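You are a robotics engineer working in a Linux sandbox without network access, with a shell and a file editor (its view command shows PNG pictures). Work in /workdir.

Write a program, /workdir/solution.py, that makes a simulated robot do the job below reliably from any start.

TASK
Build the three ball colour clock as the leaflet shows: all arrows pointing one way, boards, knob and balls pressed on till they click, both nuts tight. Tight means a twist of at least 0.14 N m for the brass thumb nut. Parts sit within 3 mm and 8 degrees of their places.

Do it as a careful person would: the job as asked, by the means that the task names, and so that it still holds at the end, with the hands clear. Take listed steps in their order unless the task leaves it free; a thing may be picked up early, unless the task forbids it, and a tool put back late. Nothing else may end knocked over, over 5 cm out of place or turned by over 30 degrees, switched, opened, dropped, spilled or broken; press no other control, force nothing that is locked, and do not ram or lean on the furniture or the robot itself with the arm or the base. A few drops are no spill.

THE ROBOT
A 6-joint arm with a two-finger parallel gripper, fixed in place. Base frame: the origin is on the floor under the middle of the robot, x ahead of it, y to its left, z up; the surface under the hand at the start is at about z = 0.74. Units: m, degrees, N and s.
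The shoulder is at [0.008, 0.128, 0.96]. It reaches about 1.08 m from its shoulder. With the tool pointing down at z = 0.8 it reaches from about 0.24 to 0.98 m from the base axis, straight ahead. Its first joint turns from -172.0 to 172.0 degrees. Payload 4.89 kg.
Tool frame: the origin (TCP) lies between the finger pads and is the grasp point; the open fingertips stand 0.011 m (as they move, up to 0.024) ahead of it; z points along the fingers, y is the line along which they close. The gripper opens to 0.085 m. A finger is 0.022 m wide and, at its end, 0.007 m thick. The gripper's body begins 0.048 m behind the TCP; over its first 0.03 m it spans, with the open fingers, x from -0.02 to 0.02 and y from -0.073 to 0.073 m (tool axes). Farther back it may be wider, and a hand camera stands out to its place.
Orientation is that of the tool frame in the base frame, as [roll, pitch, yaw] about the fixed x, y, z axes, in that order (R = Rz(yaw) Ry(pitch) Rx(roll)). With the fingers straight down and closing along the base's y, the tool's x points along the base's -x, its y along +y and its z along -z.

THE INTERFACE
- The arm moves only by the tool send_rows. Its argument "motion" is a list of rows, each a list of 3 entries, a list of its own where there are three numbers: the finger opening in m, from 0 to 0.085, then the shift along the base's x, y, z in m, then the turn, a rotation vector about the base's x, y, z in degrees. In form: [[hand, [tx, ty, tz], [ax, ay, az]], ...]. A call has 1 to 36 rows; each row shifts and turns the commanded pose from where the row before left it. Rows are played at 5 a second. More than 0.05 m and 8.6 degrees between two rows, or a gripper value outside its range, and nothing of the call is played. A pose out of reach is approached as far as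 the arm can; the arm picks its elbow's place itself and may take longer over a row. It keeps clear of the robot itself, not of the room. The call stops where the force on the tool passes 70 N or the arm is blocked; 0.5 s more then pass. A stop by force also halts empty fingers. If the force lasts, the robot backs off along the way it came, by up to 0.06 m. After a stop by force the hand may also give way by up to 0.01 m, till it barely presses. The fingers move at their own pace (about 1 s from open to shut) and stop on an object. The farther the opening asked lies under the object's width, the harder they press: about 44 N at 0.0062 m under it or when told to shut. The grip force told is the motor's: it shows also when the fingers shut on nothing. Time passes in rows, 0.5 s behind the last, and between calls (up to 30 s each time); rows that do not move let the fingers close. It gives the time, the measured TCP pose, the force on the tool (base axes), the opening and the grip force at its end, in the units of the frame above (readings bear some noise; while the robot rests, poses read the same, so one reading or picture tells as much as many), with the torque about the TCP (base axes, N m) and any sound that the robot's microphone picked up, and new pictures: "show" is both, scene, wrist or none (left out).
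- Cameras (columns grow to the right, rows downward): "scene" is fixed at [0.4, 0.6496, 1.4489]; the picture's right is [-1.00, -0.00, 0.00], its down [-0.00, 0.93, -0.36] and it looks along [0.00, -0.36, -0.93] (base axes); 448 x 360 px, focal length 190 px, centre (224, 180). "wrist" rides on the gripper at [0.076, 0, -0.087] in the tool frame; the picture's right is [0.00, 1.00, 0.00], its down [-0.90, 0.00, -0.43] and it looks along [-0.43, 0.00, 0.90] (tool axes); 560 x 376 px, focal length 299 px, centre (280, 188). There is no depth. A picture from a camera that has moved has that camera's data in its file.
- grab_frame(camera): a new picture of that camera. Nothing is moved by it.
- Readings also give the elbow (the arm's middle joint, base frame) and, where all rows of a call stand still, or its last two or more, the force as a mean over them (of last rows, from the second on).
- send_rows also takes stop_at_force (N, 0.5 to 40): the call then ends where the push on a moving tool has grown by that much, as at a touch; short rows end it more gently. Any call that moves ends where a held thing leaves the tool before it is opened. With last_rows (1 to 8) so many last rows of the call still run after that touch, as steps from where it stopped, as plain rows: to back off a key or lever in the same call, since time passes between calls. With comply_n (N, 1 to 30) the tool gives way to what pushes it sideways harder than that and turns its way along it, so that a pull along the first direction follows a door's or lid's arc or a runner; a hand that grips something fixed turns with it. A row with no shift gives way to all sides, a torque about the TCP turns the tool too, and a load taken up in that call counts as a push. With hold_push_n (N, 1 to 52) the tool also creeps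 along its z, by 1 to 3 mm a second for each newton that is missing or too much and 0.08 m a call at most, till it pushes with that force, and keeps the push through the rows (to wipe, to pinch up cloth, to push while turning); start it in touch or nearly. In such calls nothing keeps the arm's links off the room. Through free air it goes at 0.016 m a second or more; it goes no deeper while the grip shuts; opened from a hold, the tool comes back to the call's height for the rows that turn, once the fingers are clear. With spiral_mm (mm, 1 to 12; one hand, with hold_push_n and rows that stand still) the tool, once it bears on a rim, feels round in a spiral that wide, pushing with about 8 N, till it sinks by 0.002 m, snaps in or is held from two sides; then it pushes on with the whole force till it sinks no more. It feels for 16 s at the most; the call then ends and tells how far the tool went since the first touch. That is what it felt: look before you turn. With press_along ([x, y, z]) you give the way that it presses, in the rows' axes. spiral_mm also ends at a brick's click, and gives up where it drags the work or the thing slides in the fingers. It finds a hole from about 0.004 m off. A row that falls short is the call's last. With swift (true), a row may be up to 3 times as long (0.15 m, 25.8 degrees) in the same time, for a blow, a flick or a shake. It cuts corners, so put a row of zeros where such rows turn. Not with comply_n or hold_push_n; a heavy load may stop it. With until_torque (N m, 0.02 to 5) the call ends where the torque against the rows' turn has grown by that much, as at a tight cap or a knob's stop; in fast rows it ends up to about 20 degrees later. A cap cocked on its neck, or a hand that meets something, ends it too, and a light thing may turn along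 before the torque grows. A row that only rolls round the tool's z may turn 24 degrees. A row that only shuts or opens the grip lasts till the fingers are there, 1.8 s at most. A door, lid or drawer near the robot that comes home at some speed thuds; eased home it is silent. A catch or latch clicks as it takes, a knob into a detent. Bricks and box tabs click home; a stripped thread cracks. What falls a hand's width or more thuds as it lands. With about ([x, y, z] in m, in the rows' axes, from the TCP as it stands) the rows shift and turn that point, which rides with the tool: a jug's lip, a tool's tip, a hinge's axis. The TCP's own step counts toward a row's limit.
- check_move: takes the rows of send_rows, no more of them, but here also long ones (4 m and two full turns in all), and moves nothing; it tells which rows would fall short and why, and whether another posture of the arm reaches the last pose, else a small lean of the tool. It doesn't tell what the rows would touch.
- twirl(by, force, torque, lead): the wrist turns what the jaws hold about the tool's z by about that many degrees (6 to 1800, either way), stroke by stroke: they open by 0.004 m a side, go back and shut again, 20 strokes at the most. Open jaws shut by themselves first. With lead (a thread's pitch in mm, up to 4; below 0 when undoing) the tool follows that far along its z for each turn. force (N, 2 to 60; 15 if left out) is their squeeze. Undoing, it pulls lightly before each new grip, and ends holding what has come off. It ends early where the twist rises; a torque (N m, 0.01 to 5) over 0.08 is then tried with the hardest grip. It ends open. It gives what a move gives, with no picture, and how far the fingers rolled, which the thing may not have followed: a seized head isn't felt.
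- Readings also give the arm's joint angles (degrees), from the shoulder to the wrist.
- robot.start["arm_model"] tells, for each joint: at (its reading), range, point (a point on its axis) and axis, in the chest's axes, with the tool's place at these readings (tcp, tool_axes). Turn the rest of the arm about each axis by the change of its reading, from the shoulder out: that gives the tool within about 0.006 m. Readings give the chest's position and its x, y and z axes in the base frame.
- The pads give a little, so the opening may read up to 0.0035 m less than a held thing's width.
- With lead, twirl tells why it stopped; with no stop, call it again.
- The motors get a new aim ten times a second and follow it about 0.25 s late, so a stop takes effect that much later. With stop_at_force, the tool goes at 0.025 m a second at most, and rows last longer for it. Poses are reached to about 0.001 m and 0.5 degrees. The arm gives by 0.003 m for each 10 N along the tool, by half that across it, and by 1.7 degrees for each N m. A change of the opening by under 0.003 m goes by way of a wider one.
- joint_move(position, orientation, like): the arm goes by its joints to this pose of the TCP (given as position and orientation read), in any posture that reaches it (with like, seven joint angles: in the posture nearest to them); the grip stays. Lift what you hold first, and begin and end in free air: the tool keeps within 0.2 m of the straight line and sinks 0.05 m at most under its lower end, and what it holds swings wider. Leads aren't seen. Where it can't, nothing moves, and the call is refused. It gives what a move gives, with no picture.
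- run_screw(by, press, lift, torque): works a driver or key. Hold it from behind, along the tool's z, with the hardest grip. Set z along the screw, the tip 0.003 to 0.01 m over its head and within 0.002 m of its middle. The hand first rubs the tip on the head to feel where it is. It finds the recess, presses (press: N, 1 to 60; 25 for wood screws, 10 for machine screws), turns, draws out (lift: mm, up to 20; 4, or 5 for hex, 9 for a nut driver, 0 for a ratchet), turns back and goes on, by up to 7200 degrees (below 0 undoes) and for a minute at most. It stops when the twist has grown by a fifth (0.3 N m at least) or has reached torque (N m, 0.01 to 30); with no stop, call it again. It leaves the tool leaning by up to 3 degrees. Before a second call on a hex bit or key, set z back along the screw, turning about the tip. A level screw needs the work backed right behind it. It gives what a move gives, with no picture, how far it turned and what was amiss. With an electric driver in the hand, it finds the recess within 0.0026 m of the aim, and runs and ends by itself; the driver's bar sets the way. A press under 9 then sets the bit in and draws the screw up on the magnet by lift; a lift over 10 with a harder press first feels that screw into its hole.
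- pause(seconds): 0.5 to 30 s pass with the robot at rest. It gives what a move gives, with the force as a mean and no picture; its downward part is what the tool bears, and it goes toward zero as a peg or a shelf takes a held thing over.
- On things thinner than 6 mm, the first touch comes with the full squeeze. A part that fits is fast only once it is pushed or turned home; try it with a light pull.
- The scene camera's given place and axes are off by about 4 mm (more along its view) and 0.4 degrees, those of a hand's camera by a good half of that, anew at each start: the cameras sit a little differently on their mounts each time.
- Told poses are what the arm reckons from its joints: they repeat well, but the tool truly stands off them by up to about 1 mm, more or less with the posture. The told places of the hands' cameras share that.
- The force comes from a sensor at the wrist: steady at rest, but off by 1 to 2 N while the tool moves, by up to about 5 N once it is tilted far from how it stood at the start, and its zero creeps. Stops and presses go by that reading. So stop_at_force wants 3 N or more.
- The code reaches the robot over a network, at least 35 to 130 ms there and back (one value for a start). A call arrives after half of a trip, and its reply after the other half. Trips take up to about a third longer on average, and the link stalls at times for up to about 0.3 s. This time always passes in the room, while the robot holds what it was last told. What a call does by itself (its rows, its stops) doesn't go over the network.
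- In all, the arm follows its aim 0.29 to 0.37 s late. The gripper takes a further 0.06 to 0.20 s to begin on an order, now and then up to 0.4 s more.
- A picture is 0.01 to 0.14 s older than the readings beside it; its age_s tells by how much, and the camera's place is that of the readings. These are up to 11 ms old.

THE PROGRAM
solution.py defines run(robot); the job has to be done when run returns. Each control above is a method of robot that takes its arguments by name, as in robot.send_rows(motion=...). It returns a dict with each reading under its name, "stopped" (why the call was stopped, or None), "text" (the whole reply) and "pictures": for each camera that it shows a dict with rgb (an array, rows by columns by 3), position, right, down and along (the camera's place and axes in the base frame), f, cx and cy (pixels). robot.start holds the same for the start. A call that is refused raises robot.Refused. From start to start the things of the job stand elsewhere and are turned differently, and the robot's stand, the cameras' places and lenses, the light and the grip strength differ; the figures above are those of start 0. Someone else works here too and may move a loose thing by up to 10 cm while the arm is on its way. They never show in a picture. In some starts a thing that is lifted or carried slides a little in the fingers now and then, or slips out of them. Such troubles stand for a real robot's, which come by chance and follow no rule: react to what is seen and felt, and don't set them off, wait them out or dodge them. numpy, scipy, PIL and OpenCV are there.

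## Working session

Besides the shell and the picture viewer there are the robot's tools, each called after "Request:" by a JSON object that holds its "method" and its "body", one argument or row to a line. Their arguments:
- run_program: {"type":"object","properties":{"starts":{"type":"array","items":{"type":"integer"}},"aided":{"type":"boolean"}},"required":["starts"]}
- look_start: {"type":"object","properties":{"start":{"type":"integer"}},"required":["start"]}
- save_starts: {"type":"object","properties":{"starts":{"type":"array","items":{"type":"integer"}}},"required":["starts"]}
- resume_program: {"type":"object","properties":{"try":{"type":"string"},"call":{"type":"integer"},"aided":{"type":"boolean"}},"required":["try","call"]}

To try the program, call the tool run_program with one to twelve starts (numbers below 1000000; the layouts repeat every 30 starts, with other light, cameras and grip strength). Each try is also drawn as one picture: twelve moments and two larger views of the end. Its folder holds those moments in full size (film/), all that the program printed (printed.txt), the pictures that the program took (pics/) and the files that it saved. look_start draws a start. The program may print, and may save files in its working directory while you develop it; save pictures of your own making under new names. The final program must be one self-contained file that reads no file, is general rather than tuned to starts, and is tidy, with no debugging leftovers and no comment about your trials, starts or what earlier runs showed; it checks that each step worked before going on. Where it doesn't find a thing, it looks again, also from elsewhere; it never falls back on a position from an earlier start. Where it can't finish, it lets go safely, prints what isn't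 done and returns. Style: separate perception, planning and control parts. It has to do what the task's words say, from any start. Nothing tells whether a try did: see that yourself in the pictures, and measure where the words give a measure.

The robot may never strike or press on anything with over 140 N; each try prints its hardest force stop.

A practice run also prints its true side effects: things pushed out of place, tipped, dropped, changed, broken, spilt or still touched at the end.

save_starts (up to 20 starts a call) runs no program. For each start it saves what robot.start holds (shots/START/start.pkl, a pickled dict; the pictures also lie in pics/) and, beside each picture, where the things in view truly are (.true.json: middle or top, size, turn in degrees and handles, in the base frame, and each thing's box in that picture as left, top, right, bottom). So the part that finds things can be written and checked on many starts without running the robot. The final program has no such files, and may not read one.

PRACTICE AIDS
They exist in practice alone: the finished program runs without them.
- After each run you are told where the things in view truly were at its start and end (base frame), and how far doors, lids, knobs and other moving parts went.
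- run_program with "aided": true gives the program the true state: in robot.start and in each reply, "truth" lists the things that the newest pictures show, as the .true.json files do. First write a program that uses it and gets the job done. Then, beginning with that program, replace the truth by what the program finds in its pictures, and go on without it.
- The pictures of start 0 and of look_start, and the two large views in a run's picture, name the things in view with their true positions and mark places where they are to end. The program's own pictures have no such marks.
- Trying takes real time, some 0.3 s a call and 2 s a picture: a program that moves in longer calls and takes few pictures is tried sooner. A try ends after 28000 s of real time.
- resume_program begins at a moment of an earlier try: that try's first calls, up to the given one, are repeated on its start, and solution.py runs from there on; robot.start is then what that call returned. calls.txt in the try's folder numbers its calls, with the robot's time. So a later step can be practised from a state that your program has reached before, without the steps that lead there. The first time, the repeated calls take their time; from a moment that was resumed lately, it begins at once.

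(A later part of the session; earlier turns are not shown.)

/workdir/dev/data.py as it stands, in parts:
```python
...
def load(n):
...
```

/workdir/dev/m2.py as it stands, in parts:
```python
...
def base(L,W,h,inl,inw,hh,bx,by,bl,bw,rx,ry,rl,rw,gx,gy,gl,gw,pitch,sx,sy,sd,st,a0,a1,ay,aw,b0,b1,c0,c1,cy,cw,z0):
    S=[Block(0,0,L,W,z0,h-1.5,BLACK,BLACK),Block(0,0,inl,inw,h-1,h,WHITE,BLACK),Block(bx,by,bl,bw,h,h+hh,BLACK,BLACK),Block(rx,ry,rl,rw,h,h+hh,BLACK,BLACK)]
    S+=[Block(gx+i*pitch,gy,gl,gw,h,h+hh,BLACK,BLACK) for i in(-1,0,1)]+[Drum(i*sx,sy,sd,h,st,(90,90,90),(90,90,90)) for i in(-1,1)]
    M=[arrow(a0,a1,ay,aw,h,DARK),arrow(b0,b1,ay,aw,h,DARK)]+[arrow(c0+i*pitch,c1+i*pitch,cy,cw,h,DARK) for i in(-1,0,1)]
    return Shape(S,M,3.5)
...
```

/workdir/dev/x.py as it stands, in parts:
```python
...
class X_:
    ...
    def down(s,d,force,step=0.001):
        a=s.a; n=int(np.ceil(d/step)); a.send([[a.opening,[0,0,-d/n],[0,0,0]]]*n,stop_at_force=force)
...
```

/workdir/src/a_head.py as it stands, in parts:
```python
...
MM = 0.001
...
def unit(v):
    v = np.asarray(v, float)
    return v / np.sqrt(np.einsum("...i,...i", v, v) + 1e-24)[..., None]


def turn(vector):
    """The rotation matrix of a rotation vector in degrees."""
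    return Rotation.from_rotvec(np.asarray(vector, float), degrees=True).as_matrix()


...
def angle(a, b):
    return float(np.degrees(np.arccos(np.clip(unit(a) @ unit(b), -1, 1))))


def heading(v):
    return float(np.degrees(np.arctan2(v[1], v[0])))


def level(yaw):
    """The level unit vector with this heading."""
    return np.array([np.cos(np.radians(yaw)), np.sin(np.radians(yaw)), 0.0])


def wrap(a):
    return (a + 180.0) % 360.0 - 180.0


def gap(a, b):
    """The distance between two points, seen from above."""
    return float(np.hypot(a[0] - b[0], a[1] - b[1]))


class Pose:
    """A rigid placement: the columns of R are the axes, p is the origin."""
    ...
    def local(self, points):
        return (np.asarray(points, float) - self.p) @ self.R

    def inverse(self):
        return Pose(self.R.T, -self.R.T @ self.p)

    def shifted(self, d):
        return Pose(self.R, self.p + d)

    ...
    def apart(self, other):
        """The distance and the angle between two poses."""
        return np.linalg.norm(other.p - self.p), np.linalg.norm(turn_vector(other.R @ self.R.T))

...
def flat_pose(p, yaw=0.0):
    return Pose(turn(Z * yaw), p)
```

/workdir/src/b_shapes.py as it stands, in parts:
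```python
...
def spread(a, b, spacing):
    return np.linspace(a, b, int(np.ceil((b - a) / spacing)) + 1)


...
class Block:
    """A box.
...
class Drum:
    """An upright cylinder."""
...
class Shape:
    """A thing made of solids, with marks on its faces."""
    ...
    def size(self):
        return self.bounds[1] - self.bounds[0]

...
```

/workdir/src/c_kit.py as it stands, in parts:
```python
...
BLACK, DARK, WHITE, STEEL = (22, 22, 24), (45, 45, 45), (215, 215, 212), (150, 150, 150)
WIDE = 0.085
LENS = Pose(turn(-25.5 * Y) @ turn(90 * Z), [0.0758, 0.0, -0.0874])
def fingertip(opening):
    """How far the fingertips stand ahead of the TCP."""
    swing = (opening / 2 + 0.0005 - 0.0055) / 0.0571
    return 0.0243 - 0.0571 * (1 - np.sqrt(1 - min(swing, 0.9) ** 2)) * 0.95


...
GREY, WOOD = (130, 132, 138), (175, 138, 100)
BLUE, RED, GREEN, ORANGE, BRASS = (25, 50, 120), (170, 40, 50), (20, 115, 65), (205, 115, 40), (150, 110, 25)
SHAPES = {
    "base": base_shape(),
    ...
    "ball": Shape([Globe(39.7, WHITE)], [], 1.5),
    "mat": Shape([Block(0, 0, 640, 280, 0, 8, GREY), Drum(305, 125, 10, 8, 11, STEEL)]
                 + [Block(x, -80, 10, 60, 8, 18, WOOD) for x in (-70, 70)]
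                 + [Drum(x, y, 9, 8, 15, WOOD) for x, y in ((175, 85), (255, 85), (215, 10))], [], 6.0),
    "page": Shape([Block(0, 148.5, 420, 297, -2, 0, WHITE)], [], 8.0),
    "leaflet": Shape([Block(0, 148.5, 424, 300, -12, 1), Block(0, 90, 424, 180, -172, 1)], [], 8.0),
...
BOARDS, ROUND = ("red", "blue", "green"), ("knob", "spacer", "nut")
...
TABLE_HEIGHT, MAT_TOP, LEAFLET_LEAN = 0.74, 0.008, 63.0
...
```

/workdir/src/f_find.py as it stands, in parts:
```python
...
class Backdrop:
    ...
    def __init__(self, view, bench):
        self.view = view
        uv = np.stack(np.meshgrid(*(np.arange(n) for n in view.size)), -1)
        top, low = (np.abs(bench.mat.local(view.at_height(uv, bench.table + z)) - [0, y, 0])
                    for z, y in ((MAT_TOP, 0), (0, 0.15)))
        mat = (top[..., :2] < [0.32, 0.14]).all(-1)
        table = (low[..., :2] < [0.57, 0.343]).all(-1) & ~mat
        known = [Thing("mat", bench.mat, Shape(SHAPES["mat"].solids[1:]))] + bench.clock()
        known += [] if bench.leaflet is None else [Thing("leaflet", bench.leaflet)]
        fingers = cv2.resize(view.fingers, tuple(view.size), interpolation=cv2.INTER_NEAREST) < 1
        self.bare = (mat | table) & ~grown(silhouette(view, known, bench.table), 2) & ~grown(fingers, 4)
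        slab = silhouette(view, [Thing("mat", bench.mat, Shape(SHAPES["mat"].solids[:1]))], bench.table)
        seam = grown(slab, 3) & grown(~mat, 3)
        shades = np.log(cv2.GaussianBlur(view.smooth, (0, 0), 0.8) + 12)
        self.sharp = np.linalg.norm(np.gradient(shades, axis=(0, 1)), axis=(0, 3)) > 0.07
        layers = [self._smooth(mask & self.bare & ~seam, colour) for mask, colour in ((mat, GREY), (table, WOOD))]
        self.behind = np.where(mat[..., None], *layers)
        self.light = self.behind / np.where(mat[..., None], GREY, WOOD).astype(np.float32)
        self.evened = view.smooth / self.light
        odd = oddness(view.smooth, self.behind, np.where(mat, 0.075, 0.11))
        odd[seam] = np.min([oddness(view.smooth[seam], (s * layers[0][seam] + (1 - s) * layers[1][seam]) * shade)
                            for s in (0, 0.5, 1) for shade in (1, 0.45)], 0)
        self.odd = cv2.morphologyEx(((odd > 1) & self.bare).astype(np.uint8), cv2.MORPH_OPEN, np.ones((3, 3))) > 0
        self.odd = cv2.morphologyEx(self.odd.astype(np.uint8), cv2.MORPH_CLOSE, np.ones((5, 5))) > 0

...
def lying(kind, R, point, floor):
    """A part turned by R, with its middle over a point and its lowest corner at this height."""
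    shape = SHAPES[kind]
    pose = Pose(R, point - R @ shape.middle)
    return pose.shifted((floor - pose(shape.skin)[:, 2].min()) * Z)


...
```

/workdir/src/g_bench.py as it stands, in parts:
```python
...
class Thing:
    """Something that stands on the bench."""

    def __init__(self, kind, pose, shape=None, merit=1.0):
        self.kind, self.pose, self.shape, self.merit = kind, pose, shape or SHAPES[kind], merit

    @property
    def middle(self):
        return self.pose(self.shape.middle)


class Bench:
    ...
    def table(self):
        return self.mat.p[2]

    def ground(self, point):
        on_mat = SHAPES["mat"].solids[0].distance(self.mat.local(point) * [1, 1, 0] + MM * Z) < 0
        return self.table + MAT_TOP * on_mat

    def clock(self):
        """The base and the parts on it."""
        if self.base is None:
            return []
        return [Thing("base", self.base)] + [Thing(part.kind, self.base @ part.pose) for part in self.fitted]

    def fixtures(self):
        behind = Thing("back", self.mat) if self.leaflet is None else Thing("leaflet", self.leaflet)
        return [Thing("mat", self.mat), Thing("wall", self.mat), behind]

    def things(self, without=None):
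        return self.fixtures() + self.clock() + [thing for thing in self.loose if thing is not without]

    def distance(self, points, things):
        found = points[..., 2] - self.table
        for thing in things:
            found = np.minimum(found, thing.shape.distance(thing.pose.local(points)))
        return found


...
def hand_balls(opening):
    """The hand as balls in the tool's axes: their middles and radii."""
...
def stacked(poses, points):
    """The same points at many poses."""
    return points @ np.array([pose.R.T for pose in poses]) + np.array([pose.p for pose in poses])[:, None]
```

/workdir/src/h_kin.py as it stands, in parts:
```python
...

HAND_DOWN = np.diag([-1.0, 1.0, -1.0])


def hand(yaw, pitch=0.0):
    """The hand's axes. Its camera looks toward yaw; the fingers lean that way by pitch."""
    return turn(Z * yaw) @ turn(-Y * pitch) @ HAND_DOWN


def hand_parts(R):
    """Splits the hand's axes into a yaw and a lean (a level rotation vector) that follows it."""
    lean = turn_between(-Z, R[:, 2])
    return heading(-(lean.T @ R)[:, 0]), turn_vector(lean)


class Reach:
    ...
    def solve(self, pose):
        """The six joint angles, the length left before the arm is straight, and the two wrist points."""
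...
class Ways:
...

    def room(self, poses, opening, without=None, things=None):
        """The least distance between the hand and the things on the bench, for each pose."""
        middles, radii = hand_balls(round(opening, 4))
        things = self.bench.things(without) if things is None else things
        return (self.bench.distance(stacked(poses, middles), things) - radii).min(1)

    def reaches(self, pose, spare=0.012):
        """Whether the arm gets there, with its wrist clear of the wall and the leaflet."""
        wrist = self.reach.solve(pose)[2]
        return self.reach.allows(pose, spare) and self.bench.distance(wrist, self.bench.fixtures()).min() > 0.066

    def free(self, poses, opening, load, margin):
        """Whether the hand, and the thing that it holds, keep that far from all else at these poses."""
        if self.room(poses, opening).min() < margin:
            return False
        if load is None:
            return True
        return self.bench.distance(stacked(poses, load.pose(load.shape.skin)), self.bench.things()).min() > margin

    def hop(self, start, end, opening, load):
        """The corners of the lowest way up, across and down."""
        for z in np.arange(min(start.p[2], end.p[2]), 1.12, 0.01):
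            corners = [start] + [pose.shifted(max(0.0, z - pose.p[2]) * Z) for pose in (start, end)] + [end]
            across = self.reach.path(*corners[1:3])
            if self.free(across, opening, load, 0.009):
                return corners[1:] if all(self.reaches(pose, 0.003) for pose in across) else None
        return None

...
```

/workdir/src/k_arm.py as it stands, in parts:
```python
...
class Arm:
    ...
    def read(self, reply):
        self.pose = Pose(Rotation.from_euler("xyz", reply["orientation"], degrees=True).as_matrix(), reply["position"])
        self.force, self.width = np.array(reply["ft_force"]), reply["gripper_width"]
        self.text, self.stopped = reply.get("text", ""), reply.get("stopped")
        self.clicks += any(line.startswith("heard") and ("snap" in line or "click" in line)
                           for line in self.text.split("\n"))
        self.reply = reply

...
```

```bash
cd /workdir && python3 - <<'E'
def edit(f,pairs):
    s=open(f).read()
    for a,b in pairs:
        assert a in s,(f,a)
        s=s.replace(a,b)
    open(f,'w').write(s)
edit('src/g_bench.py',[
('''    """Something that stands on the bench."""

    def __init__(self, kind, pose, shape=None, merit=1.0):
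        self.kind, self.pose, self.shape, self.merit = kind, pose, shape or SHAPES[kind], merit
''','''    """Something on the bench or in the hand. The merit tells how well the pictures bear it out.

    A ball's hole is taken to lie at its -z; if it doesn't, unseen holds the directions where it may still be.
    """

    def __init__(self, kind, pose, shape=None, merit=1.0, unseen=None):
        self.kind, self.pose, self.shape, self.merit = kind, pose, shape or SHAPES[kind], merit
        self.unseen = unseen

    def at(self, pose):
        return Thing(self.kind, pose, self.shape, self.merit, self.unseen)
'''),
('''    def fixtures(self):''','''    def host(self, step):
        return next(thing for thing in self.clock() if thing.kind == step.host)

    def seat(self, step):
        return self.host(step).pose @ step.seat

    def fixtures(self):'''),
('''    def things(self, without=None):
        return self.fixtures() + self.clock() + [thing for thing in self.loose if thing is not without]
''','''    def things(self):
        return self.fixtures() + self.clock() + self.loose

    def near(self, point, radius):
        return [t for t in self.things() if t.shape.distance(t.pose.local([point]), 0.0)[0] < radius]
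'''),
])
s=open('src/h_kin.py').read()
a=s.index('    def room(self, poses'); b=s.index('    def reaches(self')
s=s[:a]+'''    def room(self, poses, opening, things=None):
        """The least distance between the hand and the things on the bench at these poses."""
        middles, radii = hand_balls(round(opening, 4))
        things = self.bench.things() if things is None else things
        return (self.bench.distance(stacked(poses, middles), things) - radii).min()

    def height(self, pose, opening, load=None):
        """How far the hand, and the thing that it holds, are over the table."""
        middles, radii = hand_balls(round(opening, 4))
        lowest = (pose(middles)[:, 2] - radii).min()
        if load is not None:
            lowest = min(lowest, pose(load.pose(load.shape.skin))[:, 2].min())
        return lowest - self.bench.table

'''+s[b:]
open('src/h_kin.py','w').write(s)
edit('src/h_kin.py',[
("if self.room(poses, opening).min() < margin:","if self.room(poses, opening) < margin:"),
("self.room([pose], opening)[0] > 0.02 \\","self.room([pose], opening) > 0.02 and self.height(pose, opening) > HEADROOM \\"),
('''        for z in np.arange(min(start.p[2], end.p[2]), 1.12, 0.01):
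''','''        lowest = min(start.p[2], end.p[2])
        if gap(start.p, end.p) > 0.02 or start.apart(end)[1] > 10:
            short = [pose.p[2] + HEADROOM - self.height(pose, opening, load) for pose in (start, end)]
            lowest = max(lowest, *short)
        for z in np.arange(lowest, 1.12, 0.01):
'''),
("HAND_DOWN = np.diag([-1.0, 1.0, -1.0])\n","HAND_DOWN = np.diag([-1.0, 1.0, -1.0])\nHEADROOM = 0.054\n"),
])
E
cat > src/i_grasp.py <<'E'
# ======================================================================== planning: grasps and places

PITCHES = (0, -8, 8, -16, 16, -25, 25, -35, 35, -45, -55, -65)
LOWEST_TIP = {"bar": -0.003, "knob": 0.0035, "spacer": 0.004, "nut": 0.0035}
MOST_LEAN = {"bar": 13, "nut": 3}
MOST_OFFSET = {"bar": 0.013, "blue": 0.007, "nut": 0.0}
NUT_TURN = 200


class Grasp:
    """A way to take a part: the tool's pose, the part's width between the pads, and how awkward it is."""

    def __init__(self, thing, tool, width, pitch, offset, cost):
        self.tool, self.width, self.pitch, self.offset, self.cost = tool, width, pitch, offset, cost
        self.held = thing.at(tool.inverse() @ thing.pose)
        self.opening = width


def backward(tool):
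    """The way out from a grasp: between straight up and back along the fingers, and square to the closing line."""
    way = Z - tool.R[:, 2]
    return unit(way - (way @ tool.R[:, 1]) * tool.R[:, 1])


def grip_axes(thing):
    """The axes in which the fingers can take a part: they close along y, and z is its uppermost side."""
    R, axis = thing.pose.R, thing.pose.R[:, 2]
    if thing.kind in BOARDS + ("bar",):
        top = np.abs(R[2]).argmax()
        up = R[:, top] * np.sign(R[2, top])
        lines = [sign * R[:, i] for i in (0, 1) if i != top and thing.shape.size[i] < WIDE for sign in (-1, 1)]
    elif thing.kind == "ball" or abs(axis[2]) > 0.55:
        up = Z if thing.kind == "ball" else axis * np.sign(axis[2])
        lines = [turn(up * a) @ level(heading(axis) + 90) for a in range(0, 360, 15)]
    else:
        up = unit(Z - axis[2] * axis)
        lines = [turn(up * a) @ axis for a in range(0, 360, 90)]
    return [Pose(np.column_stack([np.cross(line, up), line, up]), thing.middle) for line in lines]


def pad_contact(thing, axes):
    """In these axes: a part's width, the height of its foot, and the points of it that a pad can touch."""
    skin = axes.local(thing.pose(thing.shape.skin))
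    low, high = np.maximum(skin.min(0), -0.04), np.minimum(skin.max(0), 0.04)
    plane = np.stack(np.meshgrid(spread(low[0], high[0], MM), high[1] + 0.003, spread(low[2], high[2], MM / 2)), -1)
    plane = plane.reshape(-1, 3)
    away = thing.shape.distance(thing.pose.local(axes(plane)))
    return 2 * (high[1] + 0.003 - away.min()), low[2], plane[away < away.min() + 0.15 * MM] * [1, 0, 1]


def grasps(thing):
    """All the ways to take a part if nothing else were there, the handiest first."""
    found = []
    offsets = {"ball": (0,), "bar": (0, -12, 12), "blue": (0, -6, 6, -14, 14, -24, 24)}.get(
        thing.kind, (0, -3, 3, -6, 6) + (-10, 10) * (thing.kind in BOARDS))
    for axes in grip_axes(thing):
        width, foot, contact = pad_contact(thing, axes)
        centre, lowest, options = contact.mean(0), foot + LOWEST_TIP.get(thing.kind, 0.002), []
        for pitch in PITCHES:
            R, sin = hand(0, pitch), abs(np.sin(np.radians(pitch)))
            tip = centre + R[:, 2] * min(0.009, (lowest - centre[2]) * R[2, 2] + 0.006 * sin)
            tip[2] = max(tip[2], lowest + 0.011 * sin)
            for offset, higher in itertools.product(offsets, (0, 2, 4.2, 6)):
                place = tip + np.array([offset, 0, higher]) * MM
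                on_pad = (contact - place) @ R
                covered = ((np.abs(on_pad[:, 0]) < 0.0095) & (on_pad[:, 2] < -0.001)).sum()
                options.append((covered, pitch, offset * MM, higher, Pose(R, place - R[:, 2] * fingertip(width))))
        most = max(option[0] for option in options)
        for covered, pitch, offset, higher, tool in options:
            if covered >= most * (0.95 if thing.kind == "ball" else 0.35):
                tool = axes @ tool
                cost = (3 * (1 - covered / most) + 0.1 * higher + 5 * abs(offset) / min(0.05, thing.shape.size[0])
                        + angle(tool.R[:, 2], -Z) / 40 + abs(tool.R[2, 1]) + abs(pitch) / 40)
                found.append(Grasp(thing, tool, width, pitch, offset, cost))
    return sorted(found, key=lambda grasp: grasp.cost)


def disorder(thing):
    """How far a part still has to be turned over, in degrees; for a ball with a lost hole, to bring that in sight."""
    if thing.unseen is not None:
        return float(np.degrees(np.arccos(np.clip(thing.unseen @ thing.pose.R[2], -1, 1))).mean())
    return min(thing.pose.tilt, 180 - thing.pose.tilt) if thing.kind == "spacer" else thing.pose.tilt


class Planner:
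    """Chooses how to take a part, and how to hold the hand where it is seated or put down."""

    def __init__(self, ways):
        self.ways, self.bench, self.reach = ways, ways.bench, ways.reach

    def plan(self, thing, step, now):
        """A grasp that serves for seating the part; else one for putting it down in a better way; else None."""
        options, around = grasps(thing), self.bench.near(thing.middle, 0.3)
        spots, known = self.free_spots(thing), {}

        def direct(grasp):
            if abs(grasp.offset) > MOST_OFFSET.get(thing.kind, 0.0035):
                return None
            return self.seating(grasp.held, grasp.width, step)

        def staged(grasp):
            key = grasp.tool.R.round(4).tobytes()
            if key not in known:
                known[key] = self.parking(grasp.held, grasp.width, grasp.pitch, spots)
            return known[key]

        for sequel, limit in ((direct, 7.0), (staged, np.inf)):
            best = None
            for grasp in options:
                if grasp.cost >= limit:
                    break
                swing = abs(wrap(hand_parts(grasp.tool.R)[0] - hand_parts(now.R)[0])) / 600
                tight = self.squeeze_in(grasp, thing, around, limit - grasp.cost - swing)
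                after = tight is not None and sequel(grasp)
                if after and grasp.cost + swing + tight + after[0] < limit:
                    best, limit = grasp, grasp.cost + swing + tight + after[0]
            if best:
                best.direct = sequel is direct
                return best
        return None

    def squeeze_in(self, grasp, thing, around, budget):
        """Sets how wide the fingers come to a grasp; gives how awkward that is, or None if there is no room."""
        tool = grasp.tool
        if budget <= 0 or not self.ways.reaches(tool, 0.004):
            return None
        others = [t for t in around if t is not thing]
        if self.ways.room([tool], grasp.width, others) < MM or not self.can_rise(tool):
            return None
        sideways = [level(heading(tool.R[:, 1]) + a) for a in range(0, 360, 90)]
        for margin, slop, cost in ((0.006, 0.003, 0.0), (0.004, 0.002, 0.4), (0.003, 0.001, 1.2), (0.002, 0.0, 2.5)):
            grasp.opening = min(WIDE, grasp.width + 2 * margin)
            way_in = [tool.shifted(d * backward(tool)) for d in (0, 0.006, 0.015, 0.03, 0.05)]
            astray = [tool.shifted(slop * way) for way in sideways]
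            if cost < budget and self.ways.room(astray, grasp.opening, others) > MM \
                    and self.ways.room(way_in, grasp.opening, around) > MM:
                return cost
        return None

    def can_rise(self, tool):
        return self.ways.reaches(tool.shifted(0.065 * Z), 0.004)

    def can_release(self, tool, width, things):
        return (self.ways.reaches(tool, 0.004) and self.can_rise(tool)
                and min(self.ways.room([tool], width + more, things) for more in (0, 0.008)) > 0.8 * MM)

    def seating(self, held, width, step):
        """How awkward it is to seat a held part, and its best turn in the seat; None if it can't be done so."""
        seat = self.bench.seat(step)
        flips = (0, 180) if held.kind == "spacer" else (0,)
        spins = (0,) if held.kind in BOARDS else (0, 180) if held.kind == "bar" else range(0, 360, 15)
        found = []
        for flip in flips:
            over = Pose().turned(turn(flip * X), held.shape.middle)
            lean = angle((over.R @ held.pose.R.T)[:, 2], -Z)
            if lean < MOST_LEAN.get(held.kind, 27) and held.unseen is None:
                for spin in spins:
                    stance = flat_pose([0, 0, 0], spin) @ over
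                    tool = seat @ stance @ held.pose.inverse()
                    cost = lean / 25 + 2 * gap(tool(LENS.p), self.bench.base.p) + 4 * abs(tool.R[2, 1])
                    found.append((cost, stance, tool))
        around = found and self.bench.near(seat.p, 0.3)
        for cost, stance, tool in sorted(found, key=lambda f: f[0]):
            if self.can_release(tool, width, around) and (held.kind != "nut" or self.can_screw(tool, width, around)):
                return cost, stance
        return None

    def can_screw(self, tool, width, things):
        turned = [tool.turned(turn(-a * Z)) for a in range(0, NUT_TURN + 21, 20)]
        return self.reach.solve(tool)[0][5] < 150 - NUT_TURN and self.ways.room(turned, width + 0.008, things) > MM

    def free_spots(self, thing):
        """Places on the mat with room to put a part down and take it again, each with how awkward it is."""
        grid = np.stack(np.meshgrid(np.arange(-0.27, 0.28, 0.015), np.arange(-0.11, 0.11, 0.015), MAT_TOP), -1)
        grid = grid.reshape(-1, 3)
        others = [t for t in self.bench.things() if t is not thing and t.kind != "mat"] + [self.bench.fittings()]
        points = self.bench.mat(grid)
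        clear = np.min([t.shape.distance(t.pose.local(points)) for t in others], 0) - thing.shape.size[0] / 2
        inset = ([0.32, 0.14] - np.abs(grid[:, :2])).min(1) - min(0.04, thing.shape.size[0] / 2)
        cost = (np.maximum(0.05 - clear, 0) + np.maximum(0.035 - inset, 0)) * 40 + np.linalg.norm(points[:, :2], axis=1)
        spots = []
        for i in np.argsort(cost):
            if (clear[i] > 0.004 or thing.kind == "bar") and all(gap(points[i], p) > 0.04 for _, p in spots):
                spots.append((cost[i] - cost.min(), points[i]))
        return spots[:40 if thing.kind == "bar" else 10]

    def parking(self, held, width, pitch, spots):
        """How awkward it is to put a held part down on the mat, turned as near upright as may be, and the tool's
        pose there; None if there is no room."""
        found = []
        for leaning, yaw in itertools.product(PITCHES, range(0, 360, 30)):
            if held.kind == "ball" or (leaning - pitch) % 90 == 0:
                R = hand(self.bench.mat.yaw + yaw, leaning)
                part = held.at(Pose(R @ held.pose.R))
                toward_robot = part.pose.R[:, 2] @ self.bench.mat.R[:, 1] * (part.unseen is None)
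                awkward = disorder(part) / 15 + abs(leaning) / 40 + 0.5 * (1 + toward_robot) * (disorder(part) > 20)
                found += [(awkward + cost, R, point) for cost, point in spots]
        for cost, R, point in sorted(found, key=lambda f: f[0])[:400]:
            part = lying(held.kind, R @ held.pose.R, point, point[2])
            tool = Pose(R, part.p - R @ held.pose.p)
            if self.ways.reaches(tool, 0.03):
                around = self.bench.near(point, 0.3)
                beside = [t for t in around if t.kind != "mat"] + [self.bench.fittings()]
                if self.can_release(tool, width, around) and self.bench.distance(part(held.shape.skin), beside).min() > 0.004:
                    return cost, tool
        return None


E
python3 - <<'E'
s=open('/workdir/src/g_bench.py').read()
s=s.replace('''    def fixtures(self):''','''    def fittings(self):
        """The rails and pegs on the mat."""
        return Thing("fittings", self.mat)

    def fixtures(self):''')
open('/workdir/src/g_bench.py','w').write(s)
s=open('/workdir/src/c_kit.py').read()
s=s.replace('''    "mat": Shape([Block(0, 0, 640, 280, 0, 8, GREY), Drum(305, 125, 10, 8, 11, STEEL)]
                 + [Block(x, -80, 10, 60, 8, 18, WOOD) for x in (-70, 70)]
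                 + [Drum(x, y, 9, 8, 15, WOOD) for x, y in ((175, 85), (255, 85), (215, 10))], [], 6.0),
''','''    "mat": Shape([SLAB] + FITTINGS, [], 6.0),
    "slab": Shape([SLAB], [], 6.0),
    "fittings": Shape(FITTINGS, [], 6.0),
''').replace('''SHAPES = {''','''SLAB = Block(0, 0, 640, 280, 0, 8, GREY)
FITTINGS = ([Drum(305, 125, 10, 8, 11, STEEL)] + [Block(x, -80, 10, 60, 8, 18, WOOD) for x in (-70, 70)]
            + [Drum(x, y, 9, 8, 15, WOOD) for x, y in ((175, 85), (255, 85), (215, 10))])
SHAPES = {''')
open('/workdir/src/c_kit.py','w').write(s)
s=open('/workdir/src/f_find.py').read()
s=s.replace('[Thing("mat", bench.mat, Shape(SHAPES["mat"].solids[1:]))]','[bench.fittings()]').replace('[Thing("mat", bench.mat, Shape(SHAPES["mat"].solids[:1]))]','[Thing("slab", bench.mat)]')
open('/workdir/src/f_find.py','w').write(s)
s=open('/workdir/src/g_bench.py').read()
s=s.replace('SHAPES["mat"].solids[0].distance','SLAB.distance')
open('/workdir/src/g_bench.py','w').write(s)
E
python3 -c "
import json
for t in json.load(open('/workdir/shots/1/pics/000_scene.true.json'))['things']: print({k:v for k,v in t.items() if k!='box'})" | cut -c1-200; ls runs/018_start1/pics | head -8; cat runs/018_start1/pics/001_wrist.json | head -c 600; head -5 runs/018_start1/calls.txt | cut -c1-200; df -h /workdir | tail -1
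```

```text
{'name': 'clock kit base', 'centre': [0.349, 0.502, 0.769], 'size': [0.22, 0.125, 0.043], 'yaw': -45.0, 'tilt': 0, 'foot_top_z': [0.748, 0.791]}
{'name': 'black ball bar', 'centre': [0.241, 0.414, 0.765], 'size': [0.216, 0.038, 0.014], 'yaw': 154.0, 'tilt': 0, 'foot_top_z': [0.758, 0.772]}
{'name': 'cream spacer', 'centre': [0.058, 0.499, 0.749], 'size': [0.015, 0.015, 0.018], 'yaw': 17.0, 'tilt': 0, 'foot_top_z': [0.74, 0.758]}
{'name': 'cream spacer', 'centre': [0.274, 0.659, 0.757], 'size': [0.015, 0.015, 0.018], 'yaw': 26.0, 'tilt': 0, 'foot_top_z': [0.748, 0.766]}
{'name': 'blue controller board', 'centre': [0.168, 0.842, 0.752], 'size': [0.07, 0.046, 0.024], 'yaw': 30.0, 'tilt': 0, 'foot_top_z': [0.74, 0.764]}
{'name': 'red timekeeper board', 'centre': [0.046, 0.659, 0.752], 'size': [0.032, 0.024, 0.012], 'yaw': 76.0, 'tilt': 22, 'foot_top_z': [0.74, 0.764]}
{'name': 'green lamp board', 'centre': [0.072, 0.452, 0.747], 'size': [0.031, 0.02, 0.014], 'yaw': -98.0, 'tilt': 0, 'foot_top_z': [0.74, 0.754]}
{'name': 'green lamp board', 'centre': [0.264, 0.722, 0.753], 'size': [0.031, 0.02, 0.014], 'yaw': 105.0, 'tilt': 27, 'foot_top_z': [0.739, 0.767]}
{'name': 'green lamp board', 'centre': [-0.018, 0.611, 0.747], 'size': [0.031, 0.02, 0.014], 'yaw': -176.0, 'tilt': 0, 'foot_top_z': [0.74, 0.754]}
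{'name': 'orange setting knob', 'centre': [0.324, 0.652, 0.755], 'size': [0.018, 0.018, 0.015], 'yaw': -85.0, 'tilt': 0, 'foot_top_z': [0.748, 0.763]}
{'name': 'brass thumb nut', 'centre': [0.585, 0.298, 0.755], 'size': [0.022, 0.022, 0.014], 'yaw': 139.0, 'tilt': 0, 'foot_top_z': [0.748, 0.762]}
{'name': 'white diffuser ball', 'centre': [0.377, 0.327, 0.768], 'size': [0.04, 0.04, 0.039], 'yaw': -63.0, 'tilt': 0, 'foot_top_z': [0.748, 0.787]}
{'name': 'white diffuser ball', 'centre': [0.703, 0.435, 0.76], 'size': [0.04, 0.04, 0.039], 'yaw': 98.0, 'tilt': 0, 'foot_top_z': [0.74, 0.779]}
{'name': 'white diffuser ball', 'centre': [0.566, 0.117, 0.76], 'size': [0.04, 0.04, 0.039], 'yaw': -109.0, 'tilt': 97, 'foot_top_z': [0.732, 0.788]}
000_scene.json
000_scene.png
000_wrist.json
000_wrist.png
002_wrist.json
002_wrist.png
005_wrist.json
005_wrist.png
1 4.1 s send_rows
2 4.2 s grab_frame
3 6.9 s send_rows
4 7.0 s grab_frame
5 8.9 s send_rows
/dev/vda        252G  2.3G   79G   3% /cat: runs/018_start1/pics/001_wrist.json: No such file or directory
```

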